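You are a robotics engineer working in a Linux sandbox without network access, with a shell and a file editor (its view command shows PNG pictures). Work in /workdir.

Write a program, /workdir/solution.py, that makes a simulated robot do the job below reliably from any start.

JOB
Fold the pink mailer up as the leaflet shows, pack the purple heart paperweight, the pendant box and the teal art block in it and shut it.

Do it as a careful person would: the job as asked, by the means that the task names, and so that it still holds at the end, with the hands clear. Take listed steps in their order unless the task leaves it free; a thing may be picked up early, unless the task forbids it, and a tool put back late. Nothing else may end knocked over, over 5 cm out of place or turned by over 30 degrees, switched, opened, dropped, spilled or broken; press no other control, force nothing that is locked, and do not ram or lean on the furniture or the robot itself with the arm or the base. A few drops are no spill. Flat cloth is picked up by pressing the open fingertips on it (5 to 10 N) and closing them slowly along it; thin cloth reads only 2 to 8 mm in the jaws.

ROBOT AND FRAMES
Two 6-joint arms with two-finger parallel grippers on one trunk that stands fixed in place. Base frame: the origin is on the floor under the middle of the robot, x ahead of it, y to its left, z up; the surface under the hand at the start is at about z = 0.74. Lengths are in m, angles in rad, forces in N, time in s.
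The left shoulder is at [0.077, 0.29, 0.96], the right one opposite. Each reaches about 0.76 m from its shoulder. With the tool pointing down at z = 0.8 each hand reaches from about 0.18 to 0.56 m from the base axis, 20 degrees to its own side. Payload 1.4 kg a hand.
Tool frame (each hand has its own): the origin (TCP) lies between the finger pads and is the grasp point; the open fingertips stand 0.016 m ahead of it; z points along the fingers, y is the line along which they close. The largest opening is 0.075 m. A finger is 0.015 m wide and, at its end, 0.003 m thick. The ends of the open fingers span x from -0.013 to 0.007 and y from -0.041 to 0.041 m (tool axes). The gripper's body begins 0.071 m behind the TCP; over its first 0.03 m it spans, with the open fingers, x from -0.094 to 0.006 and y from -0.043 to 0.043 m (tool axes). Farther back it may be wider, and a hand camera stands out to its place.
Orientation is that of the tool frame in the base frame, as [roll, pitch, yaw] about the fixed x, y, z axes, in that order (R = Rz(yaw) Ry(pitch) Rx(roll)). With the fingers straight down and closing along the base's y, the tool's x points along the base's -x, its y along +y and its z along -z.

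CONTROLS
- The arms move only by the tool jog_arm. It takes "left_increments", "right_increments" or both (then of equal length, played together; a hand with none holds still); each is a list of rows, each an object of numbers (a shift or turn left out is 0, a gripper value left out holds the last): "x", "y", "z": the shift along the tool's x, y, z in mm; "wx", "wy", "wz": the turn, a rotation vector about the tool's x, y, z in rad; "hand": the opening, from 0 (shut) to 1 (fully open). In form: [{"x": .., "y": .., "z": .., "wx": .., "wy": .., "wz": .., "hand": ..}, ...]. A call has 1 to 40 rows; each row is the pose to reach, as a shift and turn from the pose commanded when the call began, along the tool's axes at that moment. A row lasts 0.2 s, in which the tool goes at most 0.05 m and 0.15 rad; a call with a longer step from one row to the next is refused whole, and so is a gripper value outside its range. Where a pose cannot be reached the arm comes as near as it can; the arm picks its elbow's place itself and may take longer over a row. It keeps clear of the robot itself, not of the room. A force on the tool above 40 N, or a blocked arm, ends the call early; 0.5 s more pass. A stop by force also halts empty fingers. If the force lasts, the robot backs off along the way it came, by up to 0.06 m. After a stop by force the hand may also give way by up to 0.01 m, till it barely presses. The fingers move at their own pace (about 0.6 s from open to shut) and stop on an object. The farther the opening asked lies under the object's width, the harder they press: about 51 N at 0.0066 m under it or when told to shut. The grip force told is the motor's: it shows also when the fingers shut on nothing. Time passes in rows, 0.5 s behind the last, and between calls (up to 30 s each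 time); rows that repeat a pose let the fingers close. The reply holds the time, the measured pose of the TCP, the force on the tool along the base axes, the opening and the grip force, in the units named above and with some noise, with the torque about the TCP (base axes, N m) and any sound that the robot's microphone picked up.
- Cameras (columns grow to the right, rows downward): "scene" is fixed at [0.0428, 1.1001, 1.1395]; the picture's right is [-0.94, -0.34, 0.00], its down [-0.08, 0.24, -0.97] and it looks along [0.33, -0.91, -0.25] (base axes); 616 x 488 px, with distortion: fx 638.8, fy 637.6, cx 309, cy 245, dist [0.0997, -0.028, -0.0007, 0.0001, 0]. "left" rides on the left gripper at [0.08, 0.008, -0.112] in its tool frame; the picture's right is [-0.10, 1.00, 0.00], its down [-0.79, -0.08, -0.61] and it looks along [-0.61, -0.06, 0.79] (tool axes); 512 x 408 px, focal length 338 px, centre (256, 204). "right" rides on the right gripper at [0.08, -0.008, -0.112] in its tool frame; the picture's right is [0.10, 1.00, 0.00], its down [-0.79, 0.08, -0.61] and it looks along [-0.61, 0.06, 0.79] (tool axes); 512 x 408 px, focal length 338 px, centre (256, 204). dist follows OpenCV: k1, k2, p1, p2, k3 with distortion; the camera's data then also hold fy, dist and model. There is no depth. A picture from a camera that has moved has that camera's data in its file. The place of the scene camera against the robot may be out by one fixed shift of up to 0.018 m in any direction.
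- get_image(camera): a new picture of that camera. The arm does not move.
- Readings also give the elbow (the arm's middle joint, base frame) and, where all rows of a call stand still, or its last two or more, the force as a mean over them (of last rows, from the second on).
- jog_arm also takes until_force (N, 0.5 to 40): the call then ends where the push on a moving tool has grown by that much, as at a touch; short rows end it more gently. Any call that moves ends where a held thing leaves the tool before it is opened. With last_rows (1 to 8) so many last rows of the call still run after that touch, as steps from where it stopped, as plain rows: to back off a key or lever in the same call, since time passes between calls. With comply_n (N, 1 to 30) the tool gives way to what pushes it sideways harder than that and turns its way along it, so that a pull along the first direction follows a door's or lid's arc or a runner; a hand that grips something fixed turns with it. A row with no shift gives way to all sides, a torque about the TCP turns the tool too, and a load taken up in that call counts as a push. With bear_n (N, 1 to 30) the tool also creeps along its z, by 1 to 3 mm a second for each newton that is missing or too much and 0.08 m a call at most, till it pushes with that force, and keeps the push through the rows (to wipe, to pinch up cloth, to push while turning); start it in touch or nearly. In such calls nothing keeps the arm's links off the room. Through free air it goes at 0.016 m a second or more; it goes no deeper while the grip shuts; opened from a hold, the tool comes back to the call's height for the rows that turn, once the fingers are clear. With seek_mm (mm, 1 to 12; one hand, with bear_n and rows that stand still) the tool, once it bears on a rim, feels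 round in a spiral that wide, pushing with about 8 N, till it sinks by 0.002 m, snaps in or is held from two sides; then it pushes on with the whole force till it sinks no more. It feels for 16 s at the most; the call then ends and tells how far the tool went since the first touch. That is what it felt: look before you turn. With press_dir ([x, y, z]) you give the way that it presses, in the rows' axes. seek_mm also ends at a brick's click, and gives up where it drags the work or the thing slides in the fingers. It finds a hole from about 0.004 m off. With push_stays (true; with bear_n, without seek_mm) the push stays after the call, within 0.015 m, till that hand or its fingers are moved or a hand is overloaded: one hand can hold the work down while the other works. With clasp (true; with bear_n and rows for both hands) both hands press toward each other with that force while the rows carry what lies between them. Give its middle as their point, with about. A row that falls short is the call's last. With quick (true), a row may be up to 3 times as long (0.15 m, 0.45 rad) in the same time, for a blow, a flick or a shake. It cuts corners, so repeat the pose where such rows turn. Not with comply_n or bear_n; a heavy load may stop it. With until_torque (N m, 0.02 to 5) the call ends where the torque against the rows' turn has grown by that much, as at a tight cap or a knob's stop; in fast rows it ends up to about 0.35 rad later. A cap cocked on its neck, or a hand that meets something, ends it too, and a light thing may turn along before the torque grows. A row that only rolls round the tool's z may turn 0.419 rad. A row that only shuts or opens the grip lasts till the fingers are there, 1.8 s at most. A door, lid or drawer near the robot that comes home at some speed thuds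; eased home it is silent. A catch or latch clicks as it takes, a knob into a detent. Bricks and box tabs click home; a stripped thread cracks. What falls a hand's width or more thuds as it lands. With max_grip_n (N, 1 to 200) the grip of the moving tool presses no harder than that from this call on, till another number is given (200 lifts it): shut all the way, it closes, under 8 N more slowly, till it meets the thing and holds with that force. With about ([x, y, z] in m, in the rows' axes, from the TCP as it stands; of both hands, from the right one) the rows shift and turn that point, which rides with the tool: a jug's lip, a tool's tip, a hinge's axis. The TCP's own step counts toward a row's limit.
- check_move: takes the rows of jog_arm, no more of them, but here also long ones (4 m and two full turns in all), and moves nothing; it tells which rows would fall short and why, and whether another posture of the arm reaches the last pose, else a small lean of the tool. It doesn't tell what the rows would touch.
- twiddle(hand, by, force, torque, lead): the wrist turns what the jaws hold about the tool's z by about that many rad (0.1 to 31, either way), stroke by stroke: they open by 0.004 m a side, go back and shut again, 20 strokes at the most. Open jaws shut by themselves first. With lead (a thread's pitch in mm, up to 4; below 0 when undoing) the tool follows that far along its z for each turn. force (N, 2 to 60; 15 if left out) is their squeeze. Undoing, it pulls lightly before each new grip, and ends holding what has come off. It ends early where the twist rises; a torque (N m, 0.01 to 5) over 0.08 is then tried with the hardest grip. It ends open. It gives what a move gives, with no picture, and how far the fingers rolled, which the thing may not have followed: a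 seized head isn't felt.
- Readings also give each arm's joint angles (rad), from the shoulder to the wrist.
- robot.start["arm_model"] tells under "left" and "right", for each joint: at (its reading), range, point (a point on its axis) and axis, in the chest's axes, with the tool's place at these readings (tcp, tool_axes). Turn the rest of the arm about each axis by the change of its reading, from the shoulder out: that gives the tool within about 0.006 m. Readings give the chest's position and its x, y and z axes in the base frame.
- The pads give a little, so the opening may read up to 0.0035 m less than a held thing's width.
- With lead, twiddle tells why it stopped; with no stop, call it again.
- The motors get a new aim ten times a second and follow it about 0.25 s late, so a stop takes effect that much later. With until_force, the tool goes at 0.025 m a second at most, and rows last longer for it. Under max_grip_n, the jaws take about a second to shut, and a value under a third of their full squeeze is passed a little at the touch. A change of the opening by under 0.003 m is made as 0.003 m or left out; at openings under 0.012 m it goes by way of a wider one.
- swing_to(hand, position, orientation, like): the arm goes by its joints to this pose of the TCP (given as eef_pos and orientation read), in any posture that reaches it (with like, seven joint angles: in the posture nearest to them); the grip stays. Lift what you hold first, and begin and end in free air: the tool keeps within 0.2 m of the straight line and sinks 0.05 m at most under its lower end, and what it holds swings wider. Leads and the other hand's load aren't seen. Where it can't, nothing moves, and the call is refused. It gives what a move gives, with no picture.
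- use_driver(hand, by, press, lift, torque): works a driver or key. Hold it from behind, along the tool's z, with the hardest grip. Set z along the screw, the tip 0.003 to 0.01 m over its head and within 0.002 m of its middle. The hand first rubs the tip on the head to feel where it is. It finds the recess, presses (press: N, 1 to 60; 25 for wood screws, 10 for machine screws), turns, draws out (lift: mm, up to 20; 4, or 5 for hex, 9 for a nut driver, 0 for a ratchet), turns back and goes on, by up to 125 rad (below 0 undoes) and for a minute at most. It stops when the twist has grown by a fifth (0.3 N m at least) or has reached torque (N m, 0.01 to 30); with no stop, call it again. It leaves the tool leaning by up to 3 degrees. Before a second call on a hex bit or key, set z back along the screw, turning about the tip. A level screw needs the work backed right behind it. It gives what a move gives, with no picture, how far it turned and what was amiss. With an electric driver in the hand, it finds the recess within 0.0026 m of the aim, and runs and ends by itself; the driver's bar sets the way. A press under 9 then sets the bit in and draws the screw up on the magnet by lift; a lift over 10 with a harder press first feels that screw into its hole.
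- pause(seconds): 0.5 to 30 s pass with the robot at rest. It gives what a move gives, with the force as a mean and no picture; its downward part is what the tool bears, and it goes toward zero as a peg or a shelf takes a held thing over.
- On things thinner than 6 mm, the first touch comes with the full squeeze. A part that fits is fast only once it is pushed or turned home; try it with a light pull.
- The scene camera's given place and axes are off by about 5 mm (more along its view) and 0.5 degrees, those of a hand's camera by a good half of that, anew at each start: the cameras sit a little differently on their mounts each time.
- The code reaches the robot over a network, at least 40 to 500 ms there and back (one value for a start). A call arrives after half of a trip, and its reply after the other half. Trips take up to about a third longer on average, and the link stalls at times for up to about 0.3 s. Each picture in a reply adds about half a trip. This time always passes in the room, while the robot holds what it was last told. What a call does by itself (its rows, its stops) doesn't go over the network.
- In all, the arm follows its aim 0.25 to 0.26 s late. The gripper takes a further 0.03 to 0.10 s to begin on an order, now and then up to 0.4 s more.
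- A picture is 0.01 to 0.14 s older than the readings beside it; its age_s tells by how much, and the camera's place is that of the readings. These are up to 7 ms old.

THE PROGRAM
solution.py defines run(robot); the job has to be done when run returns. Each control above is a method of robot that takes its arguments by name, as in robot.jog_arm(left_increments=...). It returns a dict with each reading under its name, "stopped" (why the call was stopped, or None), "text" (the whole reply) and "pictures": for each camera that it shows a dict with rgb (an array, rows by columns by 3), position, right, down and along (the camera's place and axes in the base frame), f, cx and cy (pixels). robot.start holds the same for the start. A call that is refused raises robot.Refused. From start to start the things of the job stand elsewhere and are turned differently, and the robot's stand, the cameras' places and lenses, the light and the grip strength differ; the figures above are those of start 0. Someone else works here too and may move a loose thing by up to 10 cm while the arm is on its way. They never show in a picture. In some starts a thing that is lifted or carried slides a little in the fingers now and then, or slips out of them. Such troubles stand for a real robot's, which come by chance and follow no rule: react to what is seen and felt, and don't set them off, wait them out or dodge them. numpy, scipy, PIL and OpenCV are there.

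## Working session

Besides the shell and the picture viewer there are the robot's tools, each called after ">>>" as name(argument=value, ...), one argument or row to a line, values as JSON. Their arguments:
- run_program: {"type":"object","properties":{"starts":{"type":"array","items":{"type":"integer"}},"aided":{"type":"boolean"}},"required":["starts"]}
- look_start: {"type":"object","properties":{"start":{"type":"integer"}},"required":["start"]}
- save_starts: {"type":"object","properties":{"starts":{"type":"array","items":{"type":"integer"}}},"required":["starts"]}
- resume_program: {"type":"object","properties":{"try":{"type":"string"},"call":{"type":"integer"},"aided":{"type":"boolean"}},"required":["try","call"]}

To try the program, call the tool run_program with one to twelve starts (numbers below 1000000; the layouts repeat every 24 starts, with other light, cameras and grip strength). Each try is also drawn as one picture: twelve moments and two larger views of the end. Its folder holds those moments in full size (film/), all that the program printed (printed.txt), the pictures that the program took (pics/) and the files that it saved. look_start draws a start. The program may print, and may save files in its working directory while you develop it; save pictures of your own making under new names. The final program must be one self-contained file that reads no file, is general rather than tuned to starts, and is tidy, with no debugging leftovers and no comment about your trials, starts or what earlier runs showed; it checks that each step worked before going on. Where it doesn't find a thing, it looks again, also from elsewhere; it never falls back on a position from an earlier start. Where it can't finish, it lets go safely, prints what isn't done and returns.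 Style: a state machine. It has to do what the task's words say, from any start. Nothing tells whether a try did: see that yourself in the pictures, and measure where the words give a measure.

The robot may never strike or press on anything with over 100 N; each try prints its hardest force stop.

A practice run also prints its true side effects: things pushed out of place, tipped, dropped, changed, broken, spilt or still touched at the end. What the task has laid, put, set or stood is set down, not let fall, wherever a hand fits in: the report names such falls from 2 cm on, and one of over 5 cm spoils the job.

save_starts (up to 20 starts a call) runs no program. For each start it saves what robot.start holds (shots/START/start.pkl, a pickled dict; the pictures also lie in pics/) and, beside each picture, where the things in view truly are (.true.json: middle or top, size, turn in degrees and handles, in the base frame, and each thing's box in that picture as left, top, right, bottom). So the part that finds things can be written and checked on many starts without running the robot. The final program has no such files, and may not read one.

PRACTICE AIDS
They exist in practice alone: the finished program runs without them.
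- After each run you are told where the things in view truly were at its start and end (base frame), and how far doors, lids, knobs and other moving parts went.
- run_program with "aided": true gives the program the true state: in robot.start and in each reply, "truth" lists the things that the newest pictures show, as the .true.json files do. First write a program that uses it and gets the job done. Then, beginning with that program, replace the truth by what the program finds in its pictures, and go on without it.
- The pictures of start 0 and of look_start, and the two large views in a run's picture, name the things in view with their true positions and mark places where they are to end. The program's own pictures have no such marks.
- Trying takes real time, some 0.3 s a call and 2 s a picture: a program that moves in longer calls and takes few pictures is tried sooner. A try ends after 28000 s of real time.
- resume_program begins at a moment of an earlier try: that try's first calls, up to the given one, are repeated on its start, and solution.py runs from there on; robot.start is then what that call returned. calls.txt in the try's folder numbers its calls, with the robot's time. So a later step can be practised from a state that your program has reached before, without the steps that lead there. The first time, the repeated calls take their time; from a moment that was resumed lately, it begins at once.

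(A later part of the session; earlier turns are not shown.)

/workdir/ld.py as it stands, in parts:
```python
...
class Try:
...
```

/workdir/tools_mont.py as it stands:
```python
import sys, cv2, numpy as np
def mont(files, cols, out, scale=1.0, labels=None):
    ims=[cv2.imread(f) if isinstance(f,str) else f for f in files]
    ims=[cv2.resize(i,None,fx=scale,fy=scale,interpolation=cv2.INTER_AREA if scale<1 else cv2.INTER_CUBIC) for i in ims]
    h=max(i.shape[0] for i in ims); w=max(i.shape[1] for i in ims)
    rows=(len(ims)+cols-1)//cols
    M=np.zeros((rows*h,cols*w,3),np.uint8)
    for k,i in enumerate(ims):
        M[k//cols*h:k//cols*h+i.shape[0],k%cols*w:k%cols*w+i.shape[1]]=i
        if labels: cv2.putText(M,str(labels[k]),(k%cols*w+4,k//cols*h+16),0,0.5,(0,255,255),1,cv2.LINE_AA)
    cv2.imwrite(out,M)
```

```bash
cd /workdir; cat s/pack.py s/items.py
```

```text
# Balls (x, y, z, radius) that stand for the open gripper and its camera.
BODY = mm(*[(x, sign * y, z, r) for x, y, z, r in ((0, 40, 11, 6), (-15, 48, -15, 20), (-25, 52, -55, 28), (-70, 52, -60, 26)) for sign in (1, -1)],
          (40, 0, -112, 10), (88, 0, -116, 20), (-44, 0, -120, 35))
CAMERA = BODY[-2, :3]
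# From where a hand looks over the table: ahead, to its own side, the bearing of its camera and its lean.
OUTLOOKS = ((.27, .22, 0, 0), (.42, .17, 0, 14), (.3, .33, 20, 4), (.27, .05, 0, 0))
Move = namedtuple('Move', 'hand grasp goal')


def paint(image, points):
    """Mark the hull of these points on the table's grid."""
    cells = np.round((np.asarray(points)[:, :2] - GRID[0, 0, :2]) / CELL).astype('i4')
    cv2.fillConvexPoly(image, cv2.convexHull(cells), 1)


def room_beside(marked):
    """How far each cell of the table's grid is from the marked ones."""
    return cv2.distanceTransform((marked == 0).astype('u1'), cv2.DIST_L2, 5) * CELL


def thinned(points, apart):
    """The points without those that lie too near an earlier one."""
    kept = []
    while len(points):
        kept.append(points[0])
        points = points[np.linalg.norm(points - points[0], axis=1) > apart]
    return kept


class Packer:
    """Finds the things to be packed, moves them out of the way of the folding, and puts them into the mailer."""

    def __init__(self, rig, mailer, items):
        self.rig, self.mailer, self.items = rig, mailer, items
        self.hands = [Hand(rig, side, ROOM) for side in SIDES]
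        self.table = np.zeros(GRID.shape[:2], 'f4')

    def lost(self):
        return [item for item in self.items if item.frame is None]

    def search(self):
        """Look into the mailer and then over the whole table for the things, and note where the table is bare."""
        views = []
        for hand in self.hands * self.mailer.is_box:
            hand.swing(self.mailer.frame @ hand_pose(mm(hand.sign * 100, -25, 195), lean(-hand.sign * X, 3), -hand.sign * Y), .03)
            views.append(hand.look())
            hand.rest()
            if all([item.find(views[-1:], self.mailer, .45) for item in self.lost()]):
                return
        for hand in self.hands:
            hand.park()
        for hand in self.hands:
            for ahead, aside, turn, tilt in OUTLOOKS:
                heading = rot(-hand.sign * turn * DEG * UP) @ X
                hand.swing(hand_pose([ahead, -hand.sign * aside, TABLE + .24], lean(heading, tilt), np.cross(UP, heading)), .03)
                views.append(hand.look())
            hand.park()
        self.table += sum(view.from_above((view.blue - .5) * (view.free() & ~view.pink)) for view in views)
        for item in self.items:
            if not item.packed:
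                item.find(views, self.mailer, .4)
        for item in self.lost():
            if not item.find(views, self.mailer, .4, on_edge=True):
                item.find(views, self.mailer, .25)

    def work_room(self):
        """How far each cell of the table is from where the mailer and the hands will sweep."""
        swept = np.zeros(self.table.shape, 'u1')
        if self.mailer.is_box:
            paint(swept, apply(self.mailer.frame, prism(rectangle(135, 70, 10), 0)))
            return room_beside(swept)
        for share in np.linspace(0, 1, 16):
            for slab in SLABS:
                paint(swept, apply(on_table(*(self.mailer.place + share * self.mailer.astray)), slab))
        paint(swept, apply(on_table(*WORK_PLACE), prism(rectangle(290, 45, -10), 0)))
        return room_beside(swept)

    def in_the_way(self, item):
        room = sample(self.work_room(), (item.frame[:2, 3] - GRID[0, 0, :2])[None] / CELL, 1.)[0]
        return room < (.048 if self.mailer.angles['front'] < 30 else .032)

    def clearance(self, item, T, mailer):
        """How far the open gripper at T stays from the mailer and the other things."""
        solids = [(frame, slab, THICK) for frame, slab in zip(mailer.poses(), SLABS)]
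        solids += [(other.frame, np.vstack(other.parts), Item.HEIGHT) for other in self.items if other is not item and other.frame is not None]
        least = np.inf
        for frame, corners, height in solids:
            outline = cv2.convexHull(corners[:, :2].astype('f4'))
            for (x, y, z), radius in zip(apply(inv(frame) @ T, BODY[:, :3]), BODY[:, 3]):
                least = min(least, np.hypot(min(cv2.pointPolygonTest(outline, (x, y), True), 0), max(z - height, -z, 0)) - radius)
        return least

    def strain(self, hand, item, frame, grasp, mailer):
        """How awkward this grasp is with the thing at that pose: 0 at best, infinite if it cannot be done."""
        T, shoulder = frame @ grasp.pose, hand.arm.chain.point[0]
        outward = bearing(T[:3, 3] - shoulder)
        if abs(wrapped(bearing(frame[:3, :3] @ grasp.heading) - outward)) > 85 * DEG or np.linalg.norm(apply(T, CAMERA) - shoulder) > .6:
            return np.inf
        if mailer.angles['front'] > 20 and hand.sign * T[1, 3] > .08:  # the arm would reach across the lid
            return np.inf
        q, short = hand.arm.solve(T, hand.arm.chain.at)
        ahead = min(apply(hand.arm.chain.fk(q), np.array([CAMERA, TIP]))[:, 0] - [.184, .232])  # of the robot's own body
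        margin = np.abs(q[:, None] - hand.arm.chain.range).min() / DEG
        clearance = self.clearance(item, T, mailer)
        if short > .001 or margin < 6 or clearance < -.005 or ahead < 0:
            return np.inf
        return max(0, 1 - margin / 30) + max(0, 1 - clearance / .015) + max(0, 1.5 - ahead / .02) + abs(grasp.tilt - 24) / 40

    def picking_strain(self, hand, item, frame, grasp, mailer):
        if hand.arm.solve(shift(.07 * UP) @ drawn_back(frame @ grasp.pose, .07), hand.arm.chain.at)[1] > .003:
            return np.inf
        return self.strain(hand, item, frame, grasp, mailer) + item.tried.count((hand, grasp.tilt))

    def packing_move(self, item, frame=None):
        """The best move that takes the thing from where it lies, or from this pose, to its slot in the mailer; or None."""
        frame = item.frame if frame is None else frame
        slot, moves, hand = item.slot, [], self.hands[int(frame[1, 3] < 0)]
        box = self.mailer if self.mailer.is_box else Mailer(WORK_PLACE, OPEN_BOX)
        for grasp in item.grasps([slot.tilt]):
            if grasp.width == item.size.max():
                off_centre = apply(grasp.pose, TIP) @ grasp.heading
                goal = box.frame @ pose(rot(UP * (90 * DEG - bearing(grasp.heading))), mm(slot.x, slot.y, 3) - off_centre / 2 * Y)
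                moves.append((self.picking_strain(hand, item, frame, grasp, box), Move(hand, grasp, goal)))
        strain, move = min(moves, key=lambda entry: entry[0])
        return move if strain < np.inf else None

    def bare_spots(self, item):
        """Places on the table where the thing is out of the way, and how much room each has to spare."""
        bare = cv2.morphologyEx((self.table > 0).astype('u1'), cv2.MORPH_CLOSE, (ring(0, .06) > 0).astype('u1'))
        others = np.zeros_like(bare)
        for other in self.items:
            if other is not item and other.frame is not None and not other.packed:
                paint(others, other.corners)
        room = np.min([self.work_room() - .056, room_beside(1 - bare) - .042, room_beside(others) - .056], 0)[::2, ::2]
        return GRID[::2, ::2][room > 0], room[room > 0]

    def clearing_move(self, item):
        """A move that takes the thing to a bare spot, if possible to one from which it can be packed, or None."""
        def handiest(hand, tilt):
            holds = [(self.picking_strain(hand, item, item.frame, grasp, self.mailer), hand, grasp) for grasp in item.grasps([tilt])]
            return min(holds, key=lambda hold: hold[0])

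        spots, room = self.bare_spots(item)
        second_best = None
        for strain, hand, grasp in sorted((handiest(hand, tilt) for hand in self.hands for tilt in (24, 12, 45, 0, 52)), key=lambda hold: hold[0]):
            shoulder = hand.arm.chain.point[0]
            away = np.linalg.norm((spots - shoulder)[:, :2], axis=1)
            order = np.argsort(np.abs(away - (.52 if item.slot.tilt > 30 else .36)) + .3 * np.abs(spots[:, 1] - item.frame[1, 3]) - 3 * np.minimum(room, .012))
            for spot, turn in product(thinned(spots[order], .02)[:25] if strain < np.inf else [], (0, 25, -25, 50, -50)):
                goal = on_table(*spot[:2], bearing(spot - shoulder) + turn * DEG - bearing(grasp.heading))
                half_way = shift(.06 * UP) @ blend(item.frame, goal, .5)
                if self.strain(hand, item, goal, grasp, self.mailer) < 1.5 and self.strain(hand, item, half_way, grasp, Mailer(self.mailer.place)) < np.inf:
                    if self.packing_move(item, goal):
                        return Move(hand, grasp, goal)
                    if np.linalg.norm(spot - item.frame[:3, 3]) > .04:
                        second_best = second_best or Move(hand, grasp, goal)
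        return second_best

    def reach_for(self, item, plan):
        """Bring a hand up to the thing and tell the move, if there is one. Plan anew while it is not where it was thought to be."""
        for _ in range(3):
            move, expected = plan(item), item.frame
            if move is None:
                return None
            item.tried.append((move.hand, move.grasp.tilt))
            ready = drawn_back(expected @ move.grasp.pose, .07)
            for hand in self.hands:
                hand.park()
            move.hand.swing(shift(.07 * UP) @ ready)
            move.hand.go(ready, gap=FULL_GAP)
            if not item.find([move.hand.look()], self.mailer, .35):
                item.frame = None
                raise Failure(f'the {item.name} is not where it was')
            if np.linalg.norm(item.frame[:3, 3] - expected[:3, 3]) < .015:
                turns = [abs(wrapped(bearing(item.frame[:3, :3] @ grasp.heading) - bearing(expected[:3, :3] @ move.grasp.heading))) if
                         grasp.width == move.grasp.width else np.inf for grasp in item.grasps([move.grasp.tilt])]
                grasp = list(item.grasps([move.grasp.tilt]))[np.argmin(turns)]
                if min(turns) < 15 * DEG:
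                    return Move(move.hand, grasp, move.goal @ pose(rot(UP * (bearing(move.grasp.heading) - bearing(grasp.heading)))))
            item.tried.pop()
            move.hand.rise(.07)
        raise Failure(f'the {item.name} does not stay in its place')

    def pick(self, item, move):
        """Take hold of the thing. A touch on the table tells how far along the camera's line of sight it really lies."""
        hand, grasp = move.hand, move.grasp
        T, sight = item.frame @ grasp.pose, apply(hand.goal, CAMERA) - item.frame[:3, 3]
        hand.go(drawn_back(T, .04), T, speed=.08)
        if not item.still_there(hand.look()):
            item.frame = None
            self.release(hand, FULL_GAP)
            raise Failure(f'the {item.name} is not between the fingers')
        hand.follow([shift(-.003 * UP) @ T] * 5, pushes=np.outer([.3, .7, 1, 1, 1], -6 * UP))
        height = np.clip(hand.where()[2] - TABLE - .004 * np.sin(grasp.tilt * DEG), -.008, .008)
        T = shift(sight * height / sight[2]) @ T
        hand.follow([shift((height + .003) * UP) @ hand.goal] * 2 + [T] * 3)
        hand.grip(0, 45)
        item.frame = None
        if abs(hand.arm.gap - grasp.width) > .006:
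            self.release(hand, FULL_GAP)
            raise Failure(f'the fingers did not close on the {item.name}')
        return T

    def carry(self, item, move, way, slide=0.):
        """Pick the thing up, take it through the poses of the way and set it down at the move's goal."""
        hand, grasp, start = move.hand, move.grasp, self.pick(item, move)
        way = [shift(.024 * UP) @ start] + [T @ grasp.pose for T in way]
        T = move.goal @ grasp.pose
        try:
            hand.go(*way, speed=.12)
            hand.go(shift(.022 * UP) @ T, speed=.08)
        except Slipped:
            item.tried.pop()
            raise
        except Failure:
            passed = np.argmin([np.linalg.norm((P - hand.goal)[:3, 3]) for P in way])
            with suppress(Failure):
                hand.go(*way[max(passed - 1, 0)::-1], speed=.1)
            self.set_down(hand, shift((start - hand.goal)[2, 3] * UP) @ hand.goal, FULL_GAP)
            raise
        self.set_down(hand, T, grasp.width + .007, slide)
        item.tried.clear()
        item.frame = move.goal
        hand.grip(FULL_GAP)
        if not item.find([hand.look()], self.mailer, .3):
            item.frame = None

    def set_down(self, hand, T, gap, slide=0.):
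        """Lower the thing in the hand to T, or short of it if it lands on something there; slide it ahead and let go of it."""
        ahead = np.cross(T[:3, 1], UP)
        for _ in range(3):
            with suppress(Failure):
                hand.follow(hand.line(shift(.002 * UP) @ T, speed=.025), until_force=12)
            if (hand.goal - T)[2, 3] < .013:
                break
            T = shift(-.005 * ahead) @ T
            hand.go(shift(.024 * UP) @ T, speed=.04)
        with suppress(Failure):
            hand.follow(hand.line(*[shift(z * UP + slide * ahead) @ T for z in (.002, -.002)], speed=.025), until_force=12)
        self.release(hand, gap)

    def release(self, hand, gap):
        hand.grip(gap)
        if hand.arm.gap < gap - .0015:  # the fingers are wedged between walls
            hand.grip(hand.arm.gap - .003)
        hand.go(drawn_back(hand.goal, .03), speed=.06)
        hand.go(drawn_back(hand.goal, .08))

    def stroke(self, first, last, press=0.):
        """Draw the shut fingers of the nearer hand from one point to another."""
        hand = self.hands[int(first[1] < 0)]
        heading = (first - hand.arm.chain.point[0]) * [1, 1, 0]
        tilt = np.interp(np.linalg.norm(heading), [.38, .6], [8, 52])
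        if self.mailer.is_box and on_floor(first, self.mailer):
            heading, tilt = self.mailer.frame[:3, 1], np.interp(max(apply(inv(self.mailer.frame), np.array([first, last]))[:, 1]), [0, .03], [25, 45])
        first, last = (hand_pose(point, lean(heading, tilt), np.cross(UP, heading)) for point in (first, last))
        for other in self.hands:
            other.park()
        hand.swing(shift(.05 * UP) @ drawn_back(first, .1))
        hand.go(shift(.02 * UP) @ drawn_back(first, .04), shift(.006 * UP) @ first, gap=0)
        hand.follow([first] * 3, pushes=np.outer([0, .5, 1], -press * UP))
        hand.follow(hand.line(last, last, last, speed=.04), pushes=press * (.6 * unit((last - first)[:3, 3]) - UP))
        hand.go(shift(.02 * UP) @ drawn_back(last, .04), shift(.05 * UP) @ drawn_back(last, .1))
        hand.park()

    def way_to_room(self, item):
        """The direction from the thing to the nearest bare spot that is well within reach."""
        middle = item.frame[:3, 3]
        spots = [self.mailer.frame[:3, 3]] if item.packed else [spot for spot in self.bare_spots(item)[0] if np.linalg.norm(spot - middle) > .04]
        if not spots:
            raise Failure(f'no room for the {item.name}')
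        return unit(min(spots, key=lambda spot: np.linalg.norm(spot - middle) + 2 * abs(spot[0] - .42)) - middle)

    def lay_flat(self, item):
        """Tip a thing that stands on its edge over, towards the side where there is room."""
        top, across = item.frame[:3, 3] + .026 * UP, item.frame[:3, 1] * np.copysign(1, item.frame[:3, 1] @ self.way_to_room(item))
        item.frame, item.packed, item.on_edge = None, False, False
        self.stroke(top - .04 * across, top + .025 * across)

    def slide(self, item, by):
        """Slide a thing that cannot be gripped where it lies, with the fingertips on its top."""
        top = item.frame[:3, 3] + Item.HEIGHT * UP
        item.frame, item.packed = None, False
        self.stroke(top, top + by, 5)

    def set_aside(self, item):
        move = self.reach_for(item, self.clearing_move)
        if move is None:
            return self.slide(item, .06 * self.way_to_room(item))
        way = self.way_round(item.frame, move.goal) if self.mailer.angles['front'] > 20 else []
        self.carry(item, move, way + [shift(.024 * UP) @ move.goal])
        move.hand.rise(.06)
        move.hand.park()

    def way_round(self, first, last):
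        """Poses of a thing on its way from one pose to another, past the side of the upright lid and over the walls."""
        first, last = (inv(self.mailer.frame) @ T for T in (first, last))

        def outside(T):
            x, y, _ = T[:3, 3]
            wide = np.copysign(max(abs(x), .225), x)
            return [(x, y, .03), (wide, y, .04), (wide, min(y, -.035), .074)] if y > .03 or abs(x) > .2 else [(x, y, .074)]

        if first[0, 3] * last[0, 3] > 0 and min(abs(first[0, 3]), abs(last[0, 3])) > .11:
            points = outside(first)[:2] + outside(last)[:2][::-1]
        else:
            points = outside(first) + ([(last[0, 3], -.035, .074)] if abs(last[0, 3]) < HALF_X else outside(last)[::-1])
        return [self.mailer.frame @ pose(blend(first, last, min(k / 2, 1))[:3, :3], point) for k, point in enumerate(points)]

    def pack(self, item):
        move = len(item.tried) < 2 and self.reach_for(item, self.packing_move)
        if not move:
            return self.set_aside(item)
        inward = self.mailer.frame[:3, :3] @ mm(0, np.clip(item.slot.y, -17, 10) - item.slot.y, 71)
        self.carry(item, move, self.way_round(item.frame, move.goal) + [shift(inward) @ move.goal], item.slot.slide / 1000)


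def rectangle(half_x, half_y, y=0.):
    return mm(*[(a * half_x, y + b * half_y) for a in (1, -1) for b in (1, -1)])


def half_heart(order):
    """The square of the heart with one of its lobes."""
    turns = np.linspace(-90, 90, 9) * DEG
    return mm((-24, -24), (-24, 8), *(np.c_[np.cos(turns), np.sin(turns)] * 16 + [8, -8]))[:, ::order]


def ring(inner, outer):
    distance = np.hypot(*np.mgrid[-12:13, -12:13]) * CELL
    kernel = ((distance >= inner) & (distance <= outer)).astype('f4')
    return kernel / kernel.sum()


Grasp = namedtuple('Grasp', 'pose width heading tilt')
Slot = namedtuple('Slot', 'x y tilt slide')


def prism(outline, height):
    return np.array([(*corner, z) for corner in outline for z in (0, height)])


class Item:
    """A thing to be packed: a flat prism of convex parts, known by its colour. Its origin is under its middle."""
    HEIGHT = .016
    ON_EDGE = [prism(rectangle(23, 8), .04)]

    def __init__(self, name, parts, colour, size, slot, waist=0.):
        self.name, self.colour, self.size, self.slot, self.waist = name, colour, mm(*size), slot, waist
        self.parts = [prism(part, self.HEIGHT) for part in parts]
        self.frame, self.packed, self.on_edge, self.crowding, self.tried = None, False, False, np.zeros(3), []

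    @property
    def corners(self):
        return apply(self.frame, np.vstack(self.parts))

    def grasps(self, tilts):
        """The ways to take it across two opposite sides, in its own frame."""
        for heading in (X, Y, -X, -Y):
            closing = np.cross(UP, heading)
            for tilt in tilts:
                point = np.clip(self.waist * heading.sum() + .002, -.006, .004) * heading + .004 * UP
                yield Grasp(hand_pose(point, lean(heading, tilt), closing), np.abs(closing[:2]) @ self.size, heading, tilt)

    def evidence(self, view):
        """For each pixel: 1 where it has this thing's colour, -1 where it shows table or card."""
        mine = self.colour(view) * 1.
        _, patches, stats, _ = cv2.connectedComponentsWithStats(cv2.morphologyEx(view.pink.astype('u1'), cv2.MORPH_OPEN, np.ones((4, 4))))
        card = (patches > 0) & (stats[patches, cv2.CC_STAT_AREA] > 3000)
        streaks = np.where(cv2.morphologyEx((mine > 0).astype('u1'), cv2.MORPH_CLOSE, np.ones((13, 13))), .8, -.3)
        evidence = np.where((view.blue | card) & (mine < 1), -1, np.where(mine > 0, 1, streaks))
        return cv2.GaussianBlur(evidence.astype('f4'), (0, 0), 1.2) * view.free()

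    def seen_in(self, view, mailer, parts):
        """How clearly the view shows this thing in this shape (0 to 1), and its pose there."""
        walls = shows_walls(view, mailer)
        evidence = self.evidence(view)
        mine, ground = (view.from_above(image, self.HEIGHT) for image in (self.colour(view) * (evidence > 0) * ~walls, (evidence < -.6) | walls))
        alone = cv2.filter2D(mine, -1, ring(0, .018)) * cv2.filter2D(ground, -1, ring(.04, .055))
        guesses = [] if self.frame is None else [place_of(self.frame)]
        guesses += [(*GRID.reshape(-1, 3)[alone.argmax(), :2], yaw * DEG) for yaw in range(0, 360, 30) if alone.max() > .24]
        if not guesses:
            return 0., None
        cover = outline_sum(view, evidence * ~walls, parts)
        level = shift(THICK * UP * on_floor([*guesses[-1][:2], TABLE], mailer))

        def placed(state):
            return level @ on_table(state['x'] / 1000, state['y'] / 1000, state['yaw'] * DEG)

        def score(state):
            return cover(placed(state))[0]

        steps = [{'x': 1}, {'y': 1}, {'yaw': 2}, {'x': .7, 'y': .7}, {'x': .7, 'y': -.7}]
        seeds = [climb(score, dict(x=x * 1000, y=y * 1000, yaw=yaw / DEG), steps[:3], (4, 2)) for x, y, yaw in guesses]
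        T = placed(max((climb(score, seed, steps, (2, 1, .5)) for seed in sorted(seeds, key=score)[-4:]), key=score))
        total, area = cover(T)
        return total / (area + 100), T

    def still_there(self, view):
        total, area = outline_sum(view, self.evidence(view), self.parts)(self.frame)
        return total > .15 * area

    def find(self, views, mailer, least, on_edge=False):
        """Note where this thing lies or stands, if one of the views shows it clearly enough."""
        clearness, T = max((self.seen_in(view, mailer, self.ON_EDGE if on_edge else self.parts) for view in views), key=lambda seen: seen[0])
        if clearness > least:
            self.frame, self.packed, self.on_edge = T, mailer.is_box and on_floor(T[:3, 3], mailer), on_edge
            self.crowding = crowding(apply(inv(mailer.frame), self.corners)) * self.packed
        return bool(clearness > least)


def outline_sum(view, evidence, parts):
    """A function that sums the evidence in the outline of these parts at a pose, and tells the outline's area."""
    to_camera = inv(view.camera())

    def summed(T):
        corners = [view.pixels(apply(to_camera @ T, part)).clip(-2000, 2000) for part in parts]
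        low = np.clip(np.vstack(corners).min(0), 0, np.array(evidence.shape[::-1]) - 1).astype(int)
        high = np.maximum(np.vstack(corners).max(0).astype(int) + 2, low + 1)
        patch = evidence[low[1]:high[1], low[0]:high[0]]
        outline = np.zeros(patch.shape, 'u1')
        for part in corners:
            cv2.fillConvexPoly(outline, cv2.convexHull(((part - low) * 16).astype('i4')), 1, shift=4)
        return patch[outline > 0].sum(), cv2.contourArea(cv2.convexHull(np.vstack(corners).astype('f4')))
    return summed


def on_floor(point, mailer):
    return bool((np.abs(apply(inv(mailer.frame), point)[:2]) < [HALF_X, HALF_Y]).all())


def crowding(corners):
    """The shift that takes a packed thing out of the room which the wings and the tuck flap need."""
    x, y, _ = corners.T
    need = np.array([max(-.07 - x.min(), 0) - max(x.max() - .07, 0), max(-.048 - y.min(), 0), 0])
    return need + .008 * np.sign(need)


def shows_walls(view, mailer):
    """The pixels that show a raised panel of the mailer."""
    poses = mailer.poses()
    raised = [False] + [apply(T, slab.mean(0))[2] > TABLE + .012 for T, slab in zip(poses, SLABS)]
    return np.array(raised)[Sketch(view, 1).draw(poses)]


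def purple(view):
    return (view.yellow < -.18) & (view.red > .05) & (view.red + view.yellow < .4)


def red_on_black(view):
    black = (view.bright < .4 * np.percentile(view.bright, 75)) & ~view.blue & (view.red > -.1)
    return np.maximum((view.red > .75) & (view.yellow < .2), .3 * (black | (view.red > .5) & (view.yellow < .25)))


def teal(view):
    return (view.red < -.36) & (view.yellow > -.12)


def make_items():
    return [Item('purple heart paperweight', [half_heart(1), half_heart(-1)], purple, (48, 48), Slot(-32, -14, 24, 0), -.008),
            Item('pendant box', [rectangle(27.5, 22.5)], red_on_black, (55, 45), Slot(24, 25, 45, 7)),
            Item('teal art block', [rectangle(22.5, 22.5)], teal, (45, 45), Slot(27, -21.5, 20, 4))]
```

```bash
cd /workdir; cat s/arm.py s/lid.py s/rest.py; cat tr.sh; cat tmp/f1.py
```

```text
TABLE = 0.74
DOWN = np.diag([-1., 1., -1.])
MOUNT = {'left': pose(rot([-.49651, -.54713, 1.60107]), [.0801, .0078, -.1115]),
         'right': pose(rot([-.53319, -.48349, 1.41522]), [.0801, -.0078, -.1108])}


class Failure(Exception):
    """A step could not be done."""


class Slipped(Failure):
    """What the fingers held has left them."""


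class Arm:
    """One arm with the errors of its joints, base and camera mount."""
    SAG = np.array([0, .04, .03, .58, .7, 0]) * DEG
    MASS = np.array([1.25, .85, .46, .35, .55])
    STIFFNESS = np.array([300., 280., 200., 16., 14., 9.])
    SPREAD = np.r_[np.array([.5, .5, .6, 4, 1.8, 1.8]) * DEG,
                   [.7 * DEG, .7 * DEG, .3 * DEG], [.012, .018, .005],
                   [.5 * DEG] * 3, [.0035] * 3]

    def __init__(self, start, side):
        self.side = side
        self.chain = Chain(start, side)
        self.error = np.zeros(18)
        self.cast = colour_cast(start['pictures'][side])
        self.q = self.chain.at.copy()
        self.aim_q = self.q.copy()
        self.aim = read_pose(start, side)
        self.hand = 1.
        self.read(start)
        self.goal = self.tool()

    def read(self, reply):
        self.q = self.chain.ik(read_pose(reply, self.side), np.array(reply[self.side + '_joint angles'])[Chain.USED])[0]
        self.gap, self.squeeze = reply[self.side + '_finger_gap'], reply[self.side + '_finger_force']
        self.force = np.array(reply.get(self.side + '_mean force', reply[self.side + '_force']))

    def sag(self, q):
        T, points, axes = self.chain.frames(q)
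        centres = np.vstack([(points[1:5] + points[2:]) / 2, apply(T, [-.044, 0, -.095])])
        torque = np.zeros(6)
        for j in range(1, 5):
            lever = self.MASS[j - 1:] @ (centres[j - 1:] - points[j])
            torque[j] = 9.81 * (axes[j, 1] * lever[0] - axes[j, 0] * lever[1])
        return self.SAG * torque

    def base(self, error):
        shoulder = self.chain.point[1]
        R = rot(error[6:9])
        return pose(R, shoulder - R @ shoulder + error[9:12])

    def tool(self, q=None, error=None, sag=None):
        """True pose of the tool at these joint readings."""
        q = self.q if q is None else q
        error = self.error if error is None else error
        sag = self.sag(q) if sag is None else sag
        return self.base(error) @ self.chain.fk(q + error[:6] + sag)

    def mount(self, error=None):
        error = self.error if error is None else error
        return MOUNT[self.side] @ pose(rot(error[12:15]), error[15:18])

    def solve(self, goal, q=None):
        """Joint readings at which the tool truly has this pose, and by how much (m) it falls short."""
        q = self.aim_q if q is None else q
        shift = self.error[:6] + self.sag(q)
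        for _ in range(2):
            q = self.chain.ik(inv(self.base(self.error)) @ goal, q, shift)[0]
            shift = self.error[:6] + self.sag(q)
        got = self.tool(q)
        return q, np.linalg.norm(got[:3, 3] - goal[:3, 3]) + .1 * np.linalg.norm(rotvec(got[:3, :3].T @ goal[:3, :3]))

    def give(self, q, push):
        """How far the joints give way when the fingertips push with this force."""
        T, points, axes = self.chain.frames(q)
        return np.cross(axes, apply(T, [0, 0, .016]) - points) @ push * (1 / self.STIFFNESS + self.SAG)

    def loaded(self):
        """True pose of the tool, with what the links give under the present push."""
        return self.tool(self.q + (self.q - self.aim_q) * self.SAG * self.STIFFNESS)


class Rig:
    """Both arms, moved in true poses."""

    def __init__(self, robot):
        self.robot = robot
        self.arms = {side: Arm(robot.start, side) for side in SIDES}
        self.clicks = 0

    def __getitem__(self, side):
        return self.arms[side]

    def take(self, reply):
        """Note what a reply tells. A call that ends early resets both commanded poses."""
        trouble = reply['stopped'] or next((line for line in reply['text'].splitlines() if 'out of reach' in line), None)
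        self.clicks += any('heard' in line and 'click' in line for line in reply['text'].splitlines())
        for arm in self.arms.values():
            arm.read(reply)
            if trouble:
                arm.aim, arm.aim_q, arm.goal = arm.chain.fk(arm.q), arm.q, arm.tool()
        return trouble

    def pause(self, seconds):
        self.take(self.robot.pause(seconds=seconds))

    def swing(self, side, q):
        """Move through free air to these joints; this also renews the commanded pose."""
        arm = self[side]
        T = arm.chain.fk(q)
        try:
            reply = self.robot.swing_to(hand=side, position=T[:3, 3].tolist(), like=np.insert(q, 2, 0).tolist(),
                                        orientation=Rot.from_matrix(T[:3, :3]).as_euler('xyz').tolist())
        except self.robot.Refused as refusal:
            raise Failure(str(refusal))
        arm.aim, arm.aim_q, arm.goal = T, np.array(q), arm.tool(q)
        trouble = self.take(reply)
        if trouble:
            raise Failure(trouble)

    def renew(self):
        """After a stop the commanded poses are known only roughly: command the present ones."""
        for side, arm in self.arms.items():
            with suppress(Failure):
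                self.swing(side, arm.q)

    def shortened(self, rows):
        """The same rows, equal in number for both arms, with the long ones cut up."""
        result, last = {side: [] for side in rows}, {side: self[side].aim_q for side in rows}
        for k in range(max(len(steps) for steps in rows.values())):
            goals = {side: steps[min(k, len(steps) - 1)] for side, steps in rows.items()}
            parts = 1
            for side, (q, _, _) in goals.items():
                fk = self[side].chain.fk
                step = inv(fk(last[side])) @ fk(last[side] + (q - last[side]) / 10)
                parts = max(parts, 1 + int(10 * max(np.linalg.norm(step[:3, 3]) / .04, np.linalg.norm(rotvec(step[:3, :3])) / .125)))
            for side, (q, hand, goal) in goals.items():
                result[side] += [(last[side] + (q - last[side]) * (n + 1) / parts, hand, goal) for n in range(parts)]
                last[side] = q
        return result

    def play(self, rows, **options):
        """Play rows of (joints, opening, true pose) for one or both arms."""
        rows = self.shortened(rows)
        for first in range(0, len(next(iter(rows.values()))), 40):
            call = {}
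            for side, steps in rows.items():
                back = inv(self[side].aim)
                call[side + '_increments'] = []
                for q, hand, _ in steps[first:first + 40]:
                    step = back @ self[side].chain.fk(q)
                    values = np.r_[step[:3, 3] * 1000, rotvec(step[:3, :3]), hand]
                    call[side + '_increments'].append(dict(zip(('x', 'y', 'z', 'wx', 'wy', 'wz', 'hand'), values.tolist())))
            try:
                reply = self.robot.jog_arm(**call, **options)
            except self.robot.Refused as refusal:
                raise Failure(str(refusal))
            for side, steps in rows.items():
                arm = self[side]
                arm.aim_q, arm.hand, arm.goal = steps[first:first + 40][-1]
                arm.aim = arm.chain.fk(arm.aim_q)
            trouble = self.take(reply)
            if trouble:
                self.renew()
                raise Slipped(trouble) if 'left the tool' in trouble else Failure(trouble)


class Closer(Folder):
    """The moves that shut the folded mailer. One hand bears on a side wall meanwhile."""
    lid_is_home = False

    def wing(self, hand):
        """Turn a wing in with the wrist, then squeeze it against the lid so that its crease sets."""
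        name, h = 'wing' + hand.tag, hand.sign

        def on_wing(angle):
            return self.mailer.panel(name, {name: angle}) @ hand_pose(mm(h * 103, 167.4, 1.5), [-h * np.sin(55 * DEG), -np.cos(55 * DEG), 0], h * UP)

        def astride(x, y):
            return self.mailer.panel('lid') @ hand_pose(mm(h * x, 155, 53 - y), [-h * np.sin(62 * DEG), -np.cos(62 * DEG), 0], h * UP)

        with self.borne_on(self.other(hand)):
            first = self.mailer.angles[name]
            if first < 45:
                hand.go(shift(mm(0, -40, 0)) @ drawn_back(on_wing(first), .075), gap=.037)
                hand.pinch(on_wing(first), .037, 30)
                hand.follow([on_wing(a) for a in np.r_[sweep(first, 108, 7), 108, sweep(108, 60, 8)]])
                hand.let_go(.022, .04)
            hand.go(shift(mm(0, 0, 10)) @ astride(135, 10), astride(115, 41), gap=.036)
            hand.go(astride(48, 41), speed=.06)
            hand.follow([astride(48, y) for y in (43, 45, 47, 47)], 0., max_grip_n=12)
            self.rig.pause(3)
            hand.follow([astride(48, y) for y in (45, 43, 41, 41)], .036)
            hand.go(astride(130, 41), speed=.08)
            hand.go(astride(150, 0))

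    def crease_tuck(self):
        """Take the tuck flap by its edge and turn it forward with the wrist, while the lid leans back."""
        def at(angles):
            return self.mailer.panel('tuck', dict(zip(('lid', 'tuck'), angles))) @ hand_pose(
                mm(-25, 238, 1.5), [np.cos(44 * DEG), -np.sin(44 * DEG), 0], -UP)

        first, most, last = (self.mailer.angles['lid'], self.mailer.angles['tuck']), (-38, 116), (4, 70)
        with self.borne_on(self.right):
            self.left.pinch(at(first), .04, 30, .05)
            self.left.follow([at(angles) for angles in np.linspace(first, most, 18)])
            self.rig.pause(10)
            self.left.follow([at(angles) for angles in np.linspace(most, last, 7)])
            self.left.let_go(.024, .05)
            self.left.rest()

    def shut(self):
        """Straddle the tuck flap's crease: one finger bends the flap in behind the front wall, the other presses the lid home."""
        def tips(lid, tuck):
            return [tip_on(name, self.mailer, 0, y, 0, {'lid': lid, 'tuck': tuck}) for name, y in (('lid', 182), ('tuck', 238))]

        def at(point, finger, slope, gap):
            turn = rot(X * slope)
            return hand_pose(point, turn @ lean(X, 54), turn @ Y, TIP + [0, finger * gap / 2, 0])

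        def leading(angles):
            on_lid, on_tuck = tips(*angles)
            span = on_lid - on_tuck
            slope, gap = max(np.arctan2(span[2], span[1]), -5 * DEG), np.linalg.norm(span)
            levers = [(tips(*(angles + step))[1] - on_tuck)[1:] / DEG for step in np.eye(2)]
            moments = np.clip((angles - first) / 35, 0, 1) * [.17, .13]
            return at(on_tuck, -1, slope, gap), gap, np.r_[0, np.linalg.solve(levers, moments)]

        hand = self.left
        first = lid, tuck = np.array([self.mailer.angles['lid'], self.mailer.angles['tuck']])
        stops = [first, (np.clip(lid + 4, 30, 48), tuck + 6), (47, max(tuck + 8, 88)), (50, 104), (52, 114), (61, 113), (68, 108)]
        poses, gaps, pushes = zip(*[leading(angles) for a, b in zip(stops, stops[1:]) for angles in np.linspace(a, b, 6, endpoint=False)])
        lids = np.r_[68, 68, 69, np.linspace(70, 91, 8)]
        opening = np.interp(lids, [68, 76], [gaps[-1] + .006, .068])
        with self.borne_on(self.right, 84, -12, .06, 65):
            hand.go(shift(.012 * UP) @ drawn_back(poses[0], .055), shift(.012 * UP) @ poses[0], gap=gaps[0])
            with suppress(Slipped):  # the lid may lag behind the finger
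                hand.follow(poses, gaps, pushes, max_grip_n=12)
            if np.linalg.norm(hand.where() - apply(poses[-1], TIP)) > .014:
                hand.follow(poses[::-2], gaps[::-2])
                raise Failure('the lid jams')
        hand.follow([at(tips(a, 90)[0], 1, np.interp(a, [68, 80], [30, 8]) * DEG, gap) for a, gap in zip(lids, opening)], opening, -4 * UP)
        hand.follow([hand.goal] * 3, pushes=-6 * UP)
        hand.go(drawn_back(hand.goal, .09))

    def press_lid(self):
        """Press on the front edge of the lid, and feel whether it goes down to the walls."""
        T = hand_pose(mm(0, -36, 62), lean(X, 15), Y)
        self.left.go(shift(.06 * UP) @ T, shift(.03 * UP) @ T, gap=0)
        self.left.follow(self.left.line(T, speed=.04), pushes=-2 * UP)
        self.left.bear(T, 12)
        self.lid_is_home = self.left.where()[2] < .067
        self.left.go(T, shift(.05 * UP) @ T)


DRAG_POINTS = mm(*[(x * sign, y, 3) for x, y in ((0, -85), (105, -75), (60, -80), (120, 0), (105, 78), (50, 80), (98, 160), (0, 160)) for sign in (1, -1)])


def handiness(frame, pair):
    """How well the left and the right hand can bear on these two points of the blank."""
    left, right = apply(frame, pair)
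    beyond = sum(max(.33 - x, x - .5, 0) + max(sign * y - .04, 0) for (x, y, _), sign in ((left, -1), (right, 1)))
    return min(left[1] - right[1], .2) - 2 * beyond - .2 * np.linalg.norm(np.mean(pair, 0) - mm(0, 45, 3))


def drag(rig, mailer, press=9.):
    """Slide the flat blank towards the work place, with a fingertip of each hand on it."""
    place = mailer.place + mailer.astray / np.ceil(abs(mailer.astray[2]) / (50 * DEG) + 1e-9)
    first, last = mailer.frame, on_table(*place)
    points = max(product(DRAG_POINTS, repeat=2), key=lambda pair: min(handiness(blend(first, last, s), pair) for s in (0, .5, 1)))
    hands = [Hand(rig, side, ROOM) for side in SIDES]
    ways = [[hand_pose(apply(blend(first, last, s), point), lean([.6, hand.sign, 0], 12), Y) for s in np.linspace(0, 1, 14)] for hand, point in zip(hands, points)]
    pushes = [press * (.65 * unit(way[-1][:3, 3] - way[0][:3, 3] + 1e-6) - UP) for way in ways]

    def both(rows):
        rig.play({hand.side: rows(hand, way, push) for hand, way, push in zip(hands, ways, pushes)})

    for hand, way in zip(hands, ways):
        hand.swing(shift(.06 * UP) @ way[0])
    both(lambda hand, way, _: hand.rows(hand.line(shift(.006 * UP) @ way[0]), 0.))
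    both(lambda hand, way, _: hand.rows([shift(.003 * UP) @ way[0], way[0], way[0]], pushes=np.outer([0, -.5, -1], press * UP)))
    both(lambda hand, way, push: hand.rows(way, pushes=push))
    for _ in range(2):
        for hand, way, push in zip(hands, ways, pushes):
            aside = (push + 150 * (apply(way[-1], TIP) - hand.where()))[:2]
            push[:2] = aside * min(1, .8 * press / np.linalg.norm(aside))
        both(lambda hand, way, push: hand.rows([way[-1]] * 2, pushes=push))
    both(lambda hand, way, _: hand.rows([way[-1]] + hand.line(shift(.08 * UP) @ way[-1])))
    mailer.place = place
#!/bin/bash
# tr.sh run start [from-mark-regex to-mark-regex]
f=runs/$(printf %03d $1)_start$2/trace.txt
if [ -z "$3" ]; then grep -E 'HELD|MARK|BELIEF|STOP|heard|SEQ|survey' $f | sed -E 's/ +/ /g' | cut -c1-200; else
awk "/MARK $3/{p=1} p{print} p&&/MARK ${4:-zzz}/{if(n++>0||\"$3\"!=\"${4:-zzz}\")exit}" $f | grep -v 'inspect.look | $\|pause | $' | sed -E 's/right_back_ear\.|raise_back_wall\.|<lambda>\.|lock_side\.|side_wall\.|front_ear\.|stand_up\.//g; s/ +/ /g' | cut -c1-${W:-170}; fi
# f1.py run_dir first last [step crop] : scene film crops
import sys,pickle,numpy as np,cv2,glob
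from tools_mont import mont
d=glob.glob(f'/workdir/runs/{sys.argv[1]}*')[0]; L=pickle.load(open(d+'/log.pkl','rb')); a,b=int(sys.argv[2]),int(sys.argv[3]); step=int(sys.argv[4]) if len(sys.argv)>4 else 1
cams=sys.argv[5].split(',') if len(sys.argv)>5 else ['scene']
P=[(r['n'],c,p) for n,k,r in L[1:] if a<=r['n']<=b for c,p in r.get('pictures',{}).items() if c in cams][::step]
ims=[]
for n,c,p in P:
    im=np.ascontiguousarray(p['rgb'][...,::-1])
    if c=='scene':
        v=np.array([.42,0,.82])-p['position']; u=p['cx']+p['f']*(v@p['right'])/(v@p['along']); w=p['cy']+p['f']*(v@p['down'])/(v@p['along'])
        x0,y0=int(max(u-100,0)),int(max(w-90,0)); im=cv2.resize(im[y0:y0+160,x0:x0+200],(512,408),interpolation=cv2.INTER_CUBIC)
    ims.append(im)
mont(ims,min(3,len(ims)),'tmp/m1.png',1,[str(p[0]) for p in P]); print(len(P))
```

```bash
cd /workdir; grep -E 'MARK' runs/085_start23/trace.txt | cut -c1-120 | head -40; ls runs/085_start23; cat ld.py
```

```text
MARK find_mailer1 0
MARK find_things_to_pack1 42
MARK move_heart1 66
MARK move_pendant1 91
MARK slide_mailer1 116
MARK slide_mailer2 128
MARK front1 140
MARK left_back_ear1 161
MARK back1 182
MARK right_back_ear1 216
MARK right_front_ear1 232
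MARK left_front_ear1 248
MARK roll_right_side1 264
MARK roll_left_side1 313
MARK pack_heart1 337
MARK pack_pendant1 360
MARK pack_teal1 394
MARK find_things_to_pack2 417
MARK right_wing1 424
MARK left_wing1 447
MARK tuck_flap1 470
MARK tuck_lid1 488
MARK tuck_lid2 509
MARK press_lid_home1 523
MARK end 532
calls.txt
film
film.png
log.pkl
marks.pkl
pics
printed.txt
solution.py
trace.txt
# load a try: views with the arm state of that moment
import sys,glob,pickle; sys.path.insert(0,'/workdir')
from lib import *
from tools_mont import mont
def folder(r,k=None): return sorted(glob.glob(f'/workdir/runs/{int(r):03d}_start{"*" if k is None else k}'))[0]
class Try:
    def __init__(s,r,k=None):
        s.d=folder(r,k); s.log=pickle.load(open(s.d+'/log.pkl','rb')); s.marks=pickle.load(open(s.d+'/marks.pkl','rb')); s.start=next(iter(s.marks.values()))['start']
        s.pics={rep['n']:(k['camera'],rep) for n,k,rep in s.log[1:] if n=='get_image'}
    def where(s,w,cams=SIDES): return [n for n,(c,r) in s.pics.items() if w in r['where'] and c in cams]
    def view(s,n):
        c,rep=s.pics[n]; arm=Arm(s.start,c); arm.__dict__.update(rep['arms'][c]); return View(rep['pictures'][c],arm)
    def bgr(s,n): c,rep=s.pics[n]; return np.ascontiguousarray(rep['pictures'][c]['rgb'][...,::-1])
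    def truth(s,n): return {t['name']:t for t in s.pics[n][1].get('truth',[])}
    def mailer(s,n): return Mailer(*s.pics[n][1]['belief'])
def outline(im,view,item,T,c):
    for part in item.parts:
        p=view.project(apply(T,part)); cv2.polylines(im,[cv2.convexHull((p*16).astype('i4'))],True,c,1,cv2.LINE_AA,4); cv2.polylines(im,[cv2.convexHull((p[1::2]*16).astype('i4'))],True,c,1,cv2.LINE_AA,4)
def draw(im,view,m,c=(0,255,255)):
    for T,slab in zip(m.poses(),SLABS):
        cv2.polylines(im,[(view.project(apply(T,slab[len(slab)//2:])).clip(-3000,3000)*16).astype('i4')],True,c,1,cv2.LINE_AA,4)
```

```bash
cd /workdir; cat > tmp/c1.py <<'E'
import sys
from ld import *
t=Try(85,23)
last={}
for n,k,rep in t.log[1:]:
    for th in rep.get('truth',[]):
        if 'cup' in th['name'] and 'red' in th['name']:
            s=str({a:(np.round(b,3).tolist() if not isinstance(b,(str,dict)) else b) for a,b in th.items() if a in('middle','top','tipped','turn','size')})
            print(rep['n'],n,s)
E
./py tmp/c1.py | awk '{k=$0; sub(/^[0-9]+ [a-z_]+/,"",k); if(k!=p){if(pl)print pl; print}; p=k; pl=$0} END{print pl}' | head -20; W=190 ./tr.sh 85 23 pack_heart1 pack_teal1 | head -70
```

```text
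49 swing_to {'size': [0.055, 0.055, 0.057]}
370 jog_arm {'size': [0.055, 0.055, 0.057]}
MARK pack_heart1 337
 338 718 reach_for.park.swing.swing | 
 339 719 reach_for.park.swing.swing | 
 340 721 pack.reach_for.swing.swing | 
 341 722 pack.reach_for | |l [-206 62 69] d[-1 0 2] g74.6/0 F1
 342 0 pack.reach_for.look | 
 343 725 pack.carry._dpick.pick | |l [-200 90 4] d[ 1 -1 0] g74.6/0 F2
 344 0 carry._dpick.pick.look | 
 345 727 pack.carry._dpick.pick | |l [-201 91 2] d[0 0 1] g74.6/0 F12
 346 729 pack.carry._dpick.pick | |l [-201 91 3] d[ 0 0 -2] g74.6/0 F0
 347 731 carry._dpick.pick.grip | |l [-201 92 4] d[ 0 1 -1] g46.9/50 F0
 # HELD purp tilt 24 corr [-0.6 0.1 0.6]
 348 736 pack.carry purp=(403, 28, 824, -48.0, 1) | |l [-32 -16 79] d[0 1 1] g46.9/50 F2
 349 738 pack.carry purp=(403, 29, 776, -48.0, 0) | |l [-33 -17 31] d[-1 0 2] g46.9/50 F1
 350 740 pack.carry._dsd.set_down purp=(402, 29, 755, -48.0, 0) | |l [-32 -17 10] d[0 0 1] g46.9/50 F0
 351 742 pack.carry._dsd.set_down purp=(403, 29, 751, -48.0, 0) | |l [-32 -17 6] d[0 0 1] g46.9/50 F1
 352 743 _dsd.set_down.release.grip | M=420,2,-94,t0 |l [-31 -17 6] d[1 0 1] g54.8/0 F1
 353 745 carry._dsd.set_down.release | |l [-31 -29 30] d[ 1 0 -2] g54.8/0 F0
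 354 746 carry._dsd.set_down.release | |l [-32 -62 103] d[ 0 0 -2] g54.8/0 F2
 # HELD placed {'purp': [-26, -19, 11, 0]}
 355 748 pack.carry.grip | |l [-32 -62 104] d[ 0 0 -2] g74.9/0 F1
 356 0 pack.carry.look | 
 357 751 inspect.rest | |r [177 -75 215] d[ 2 -1 0] g74.9/0 F2
 358 753 inspect.rest | |l [-154 -90 214] d[ 0 0 -1] g74.9/0 F1
 # BELIEF [424. 9. -94.] topR=81 innerR=98 topL=80 innerL=100 tip=0 [[411, 45, -2, 'P'], [622, 193, 12], [439, -362, 156]] cpu 1
MARK pack_pendant1 360
 361 756 reach_for.park.swing.swing | 
 362 758 reach_for.park.swing.swing | 
 363 760 pack.reach_for.swing.swing | 
 364 762 pack.reach_for | |l [-245 170 57] d[-1 0 4] g74.9/0 F1
 365 0 pack.reach_for.look | 
 366 764 pack.carry._dpick.pick | |l [-192 183 5] d[-2 1 1] g74.9/0 F1
 367 0 carry._dpick.pick.look | 
 368 767 pack.carry._dpick.pick | |l [-190 183 3] d[0 0 2] g74.6/0 F11
 369 769 pack.carry._dpick.pick | |l [-189 183 5] d[2 0 0] g74.9/0 F1
 370 770 carry._dpick.pick.grip pend=(619, 186, 748, -78.0, 0) | |l [-190 184 6] d[1 1 2] g52.8/50 F1
 # HELD pend tilt 45 corr [-0.2 1.1 0.5]
 371 778 pack.carry pend=(425, -20, 823, -3.0, 1) | |l [24 12 80] d[0 1 2] g52.8/50 F2
 372 779 pack.carry pend=(437, -21, 773, -4.0, 1) | |l [22 25 30] d[-2 -1 1] g52.8/50 F1
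 373 781 pack.carry._dsd.set_down pend=(437, -21, 753, -4.0, 1) | |l [23 25 10] d[-1 -1 1] g52.8/50 F1
 374 783 pack.carry._dsd.set_down pend=(446, -23, 751, -4.0, 1) | M=421,1,-94,t0 |l [24 34 8] d[0 1 3] g52.8/50 F3
 375 785 _dsd.set_down.release.grip | |l [23 34 6] d[-1 1 1] g62.0/0 F1
 376 786 carry._dsd.set_down.release | |l [24 12 25] d[ 0 0 -1] g62.0/0 F2
 377 788 carry._dsd.set_down.release | |l [ 26 -45 82] d[ 2 0 -1] g62.0/0 F2
 # HELD placed {'purp': [-27, -20, 11, 0], 'pend': [22, 27, 11, 1]}
 378 789 pack.carry.grip | |l [ 25 -44 82] d[ 1 1 -1] g74.9/0 F1
 379 0 pack.carry.look | 
 380 792 inspect.rest | 
 381 793 inspect.rest.renew.swing | 
 382 794 inspect.rest.renew.swing | |r [183 -72 215] d[0 0 0] g74.9/0 F2
 383 796 inspect.withdraw.free | |r [183 -72 215] d[0 0 0] g74.9/0 F1
 384 797 inspect.withdraw.free | |l [ 25 -44 82] d[0 0 0] g74.9/0 F1
 385 798 inspect.withdraw.free | |l [ 26 -93 130] d[ 1 1 -1] g74.9/0 F2
 386 799 inspect.withdraw.rise | |r [183 -71 219] d[ 0 1 -1] g74.9/0 F0
 387 801 withdraw.park.swing.swing | 
 388 802 inspect.withdraw.rise | |l [ 26 -95 219] d[ 1 -1 -2] g74.9/0 F1
 389 804 withdraw.park.swing.swing | 
 390 806 inspect.swing.swing | 
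 391 807 inspect.swing.swing | 
 392 808 inspect.rest | |l [-150 -94 215] d[0 0 0] g74.9/0 F0
 # BELIEF [426. 8. -94.] topR=81 innerR=98 topL=80 innerL=100 tip=0 [[411, 45, -2, 'P'], [455, -18, 85, 'P'], [439, -362, 156]] cpu 1
MARK pack_teal1 394
```

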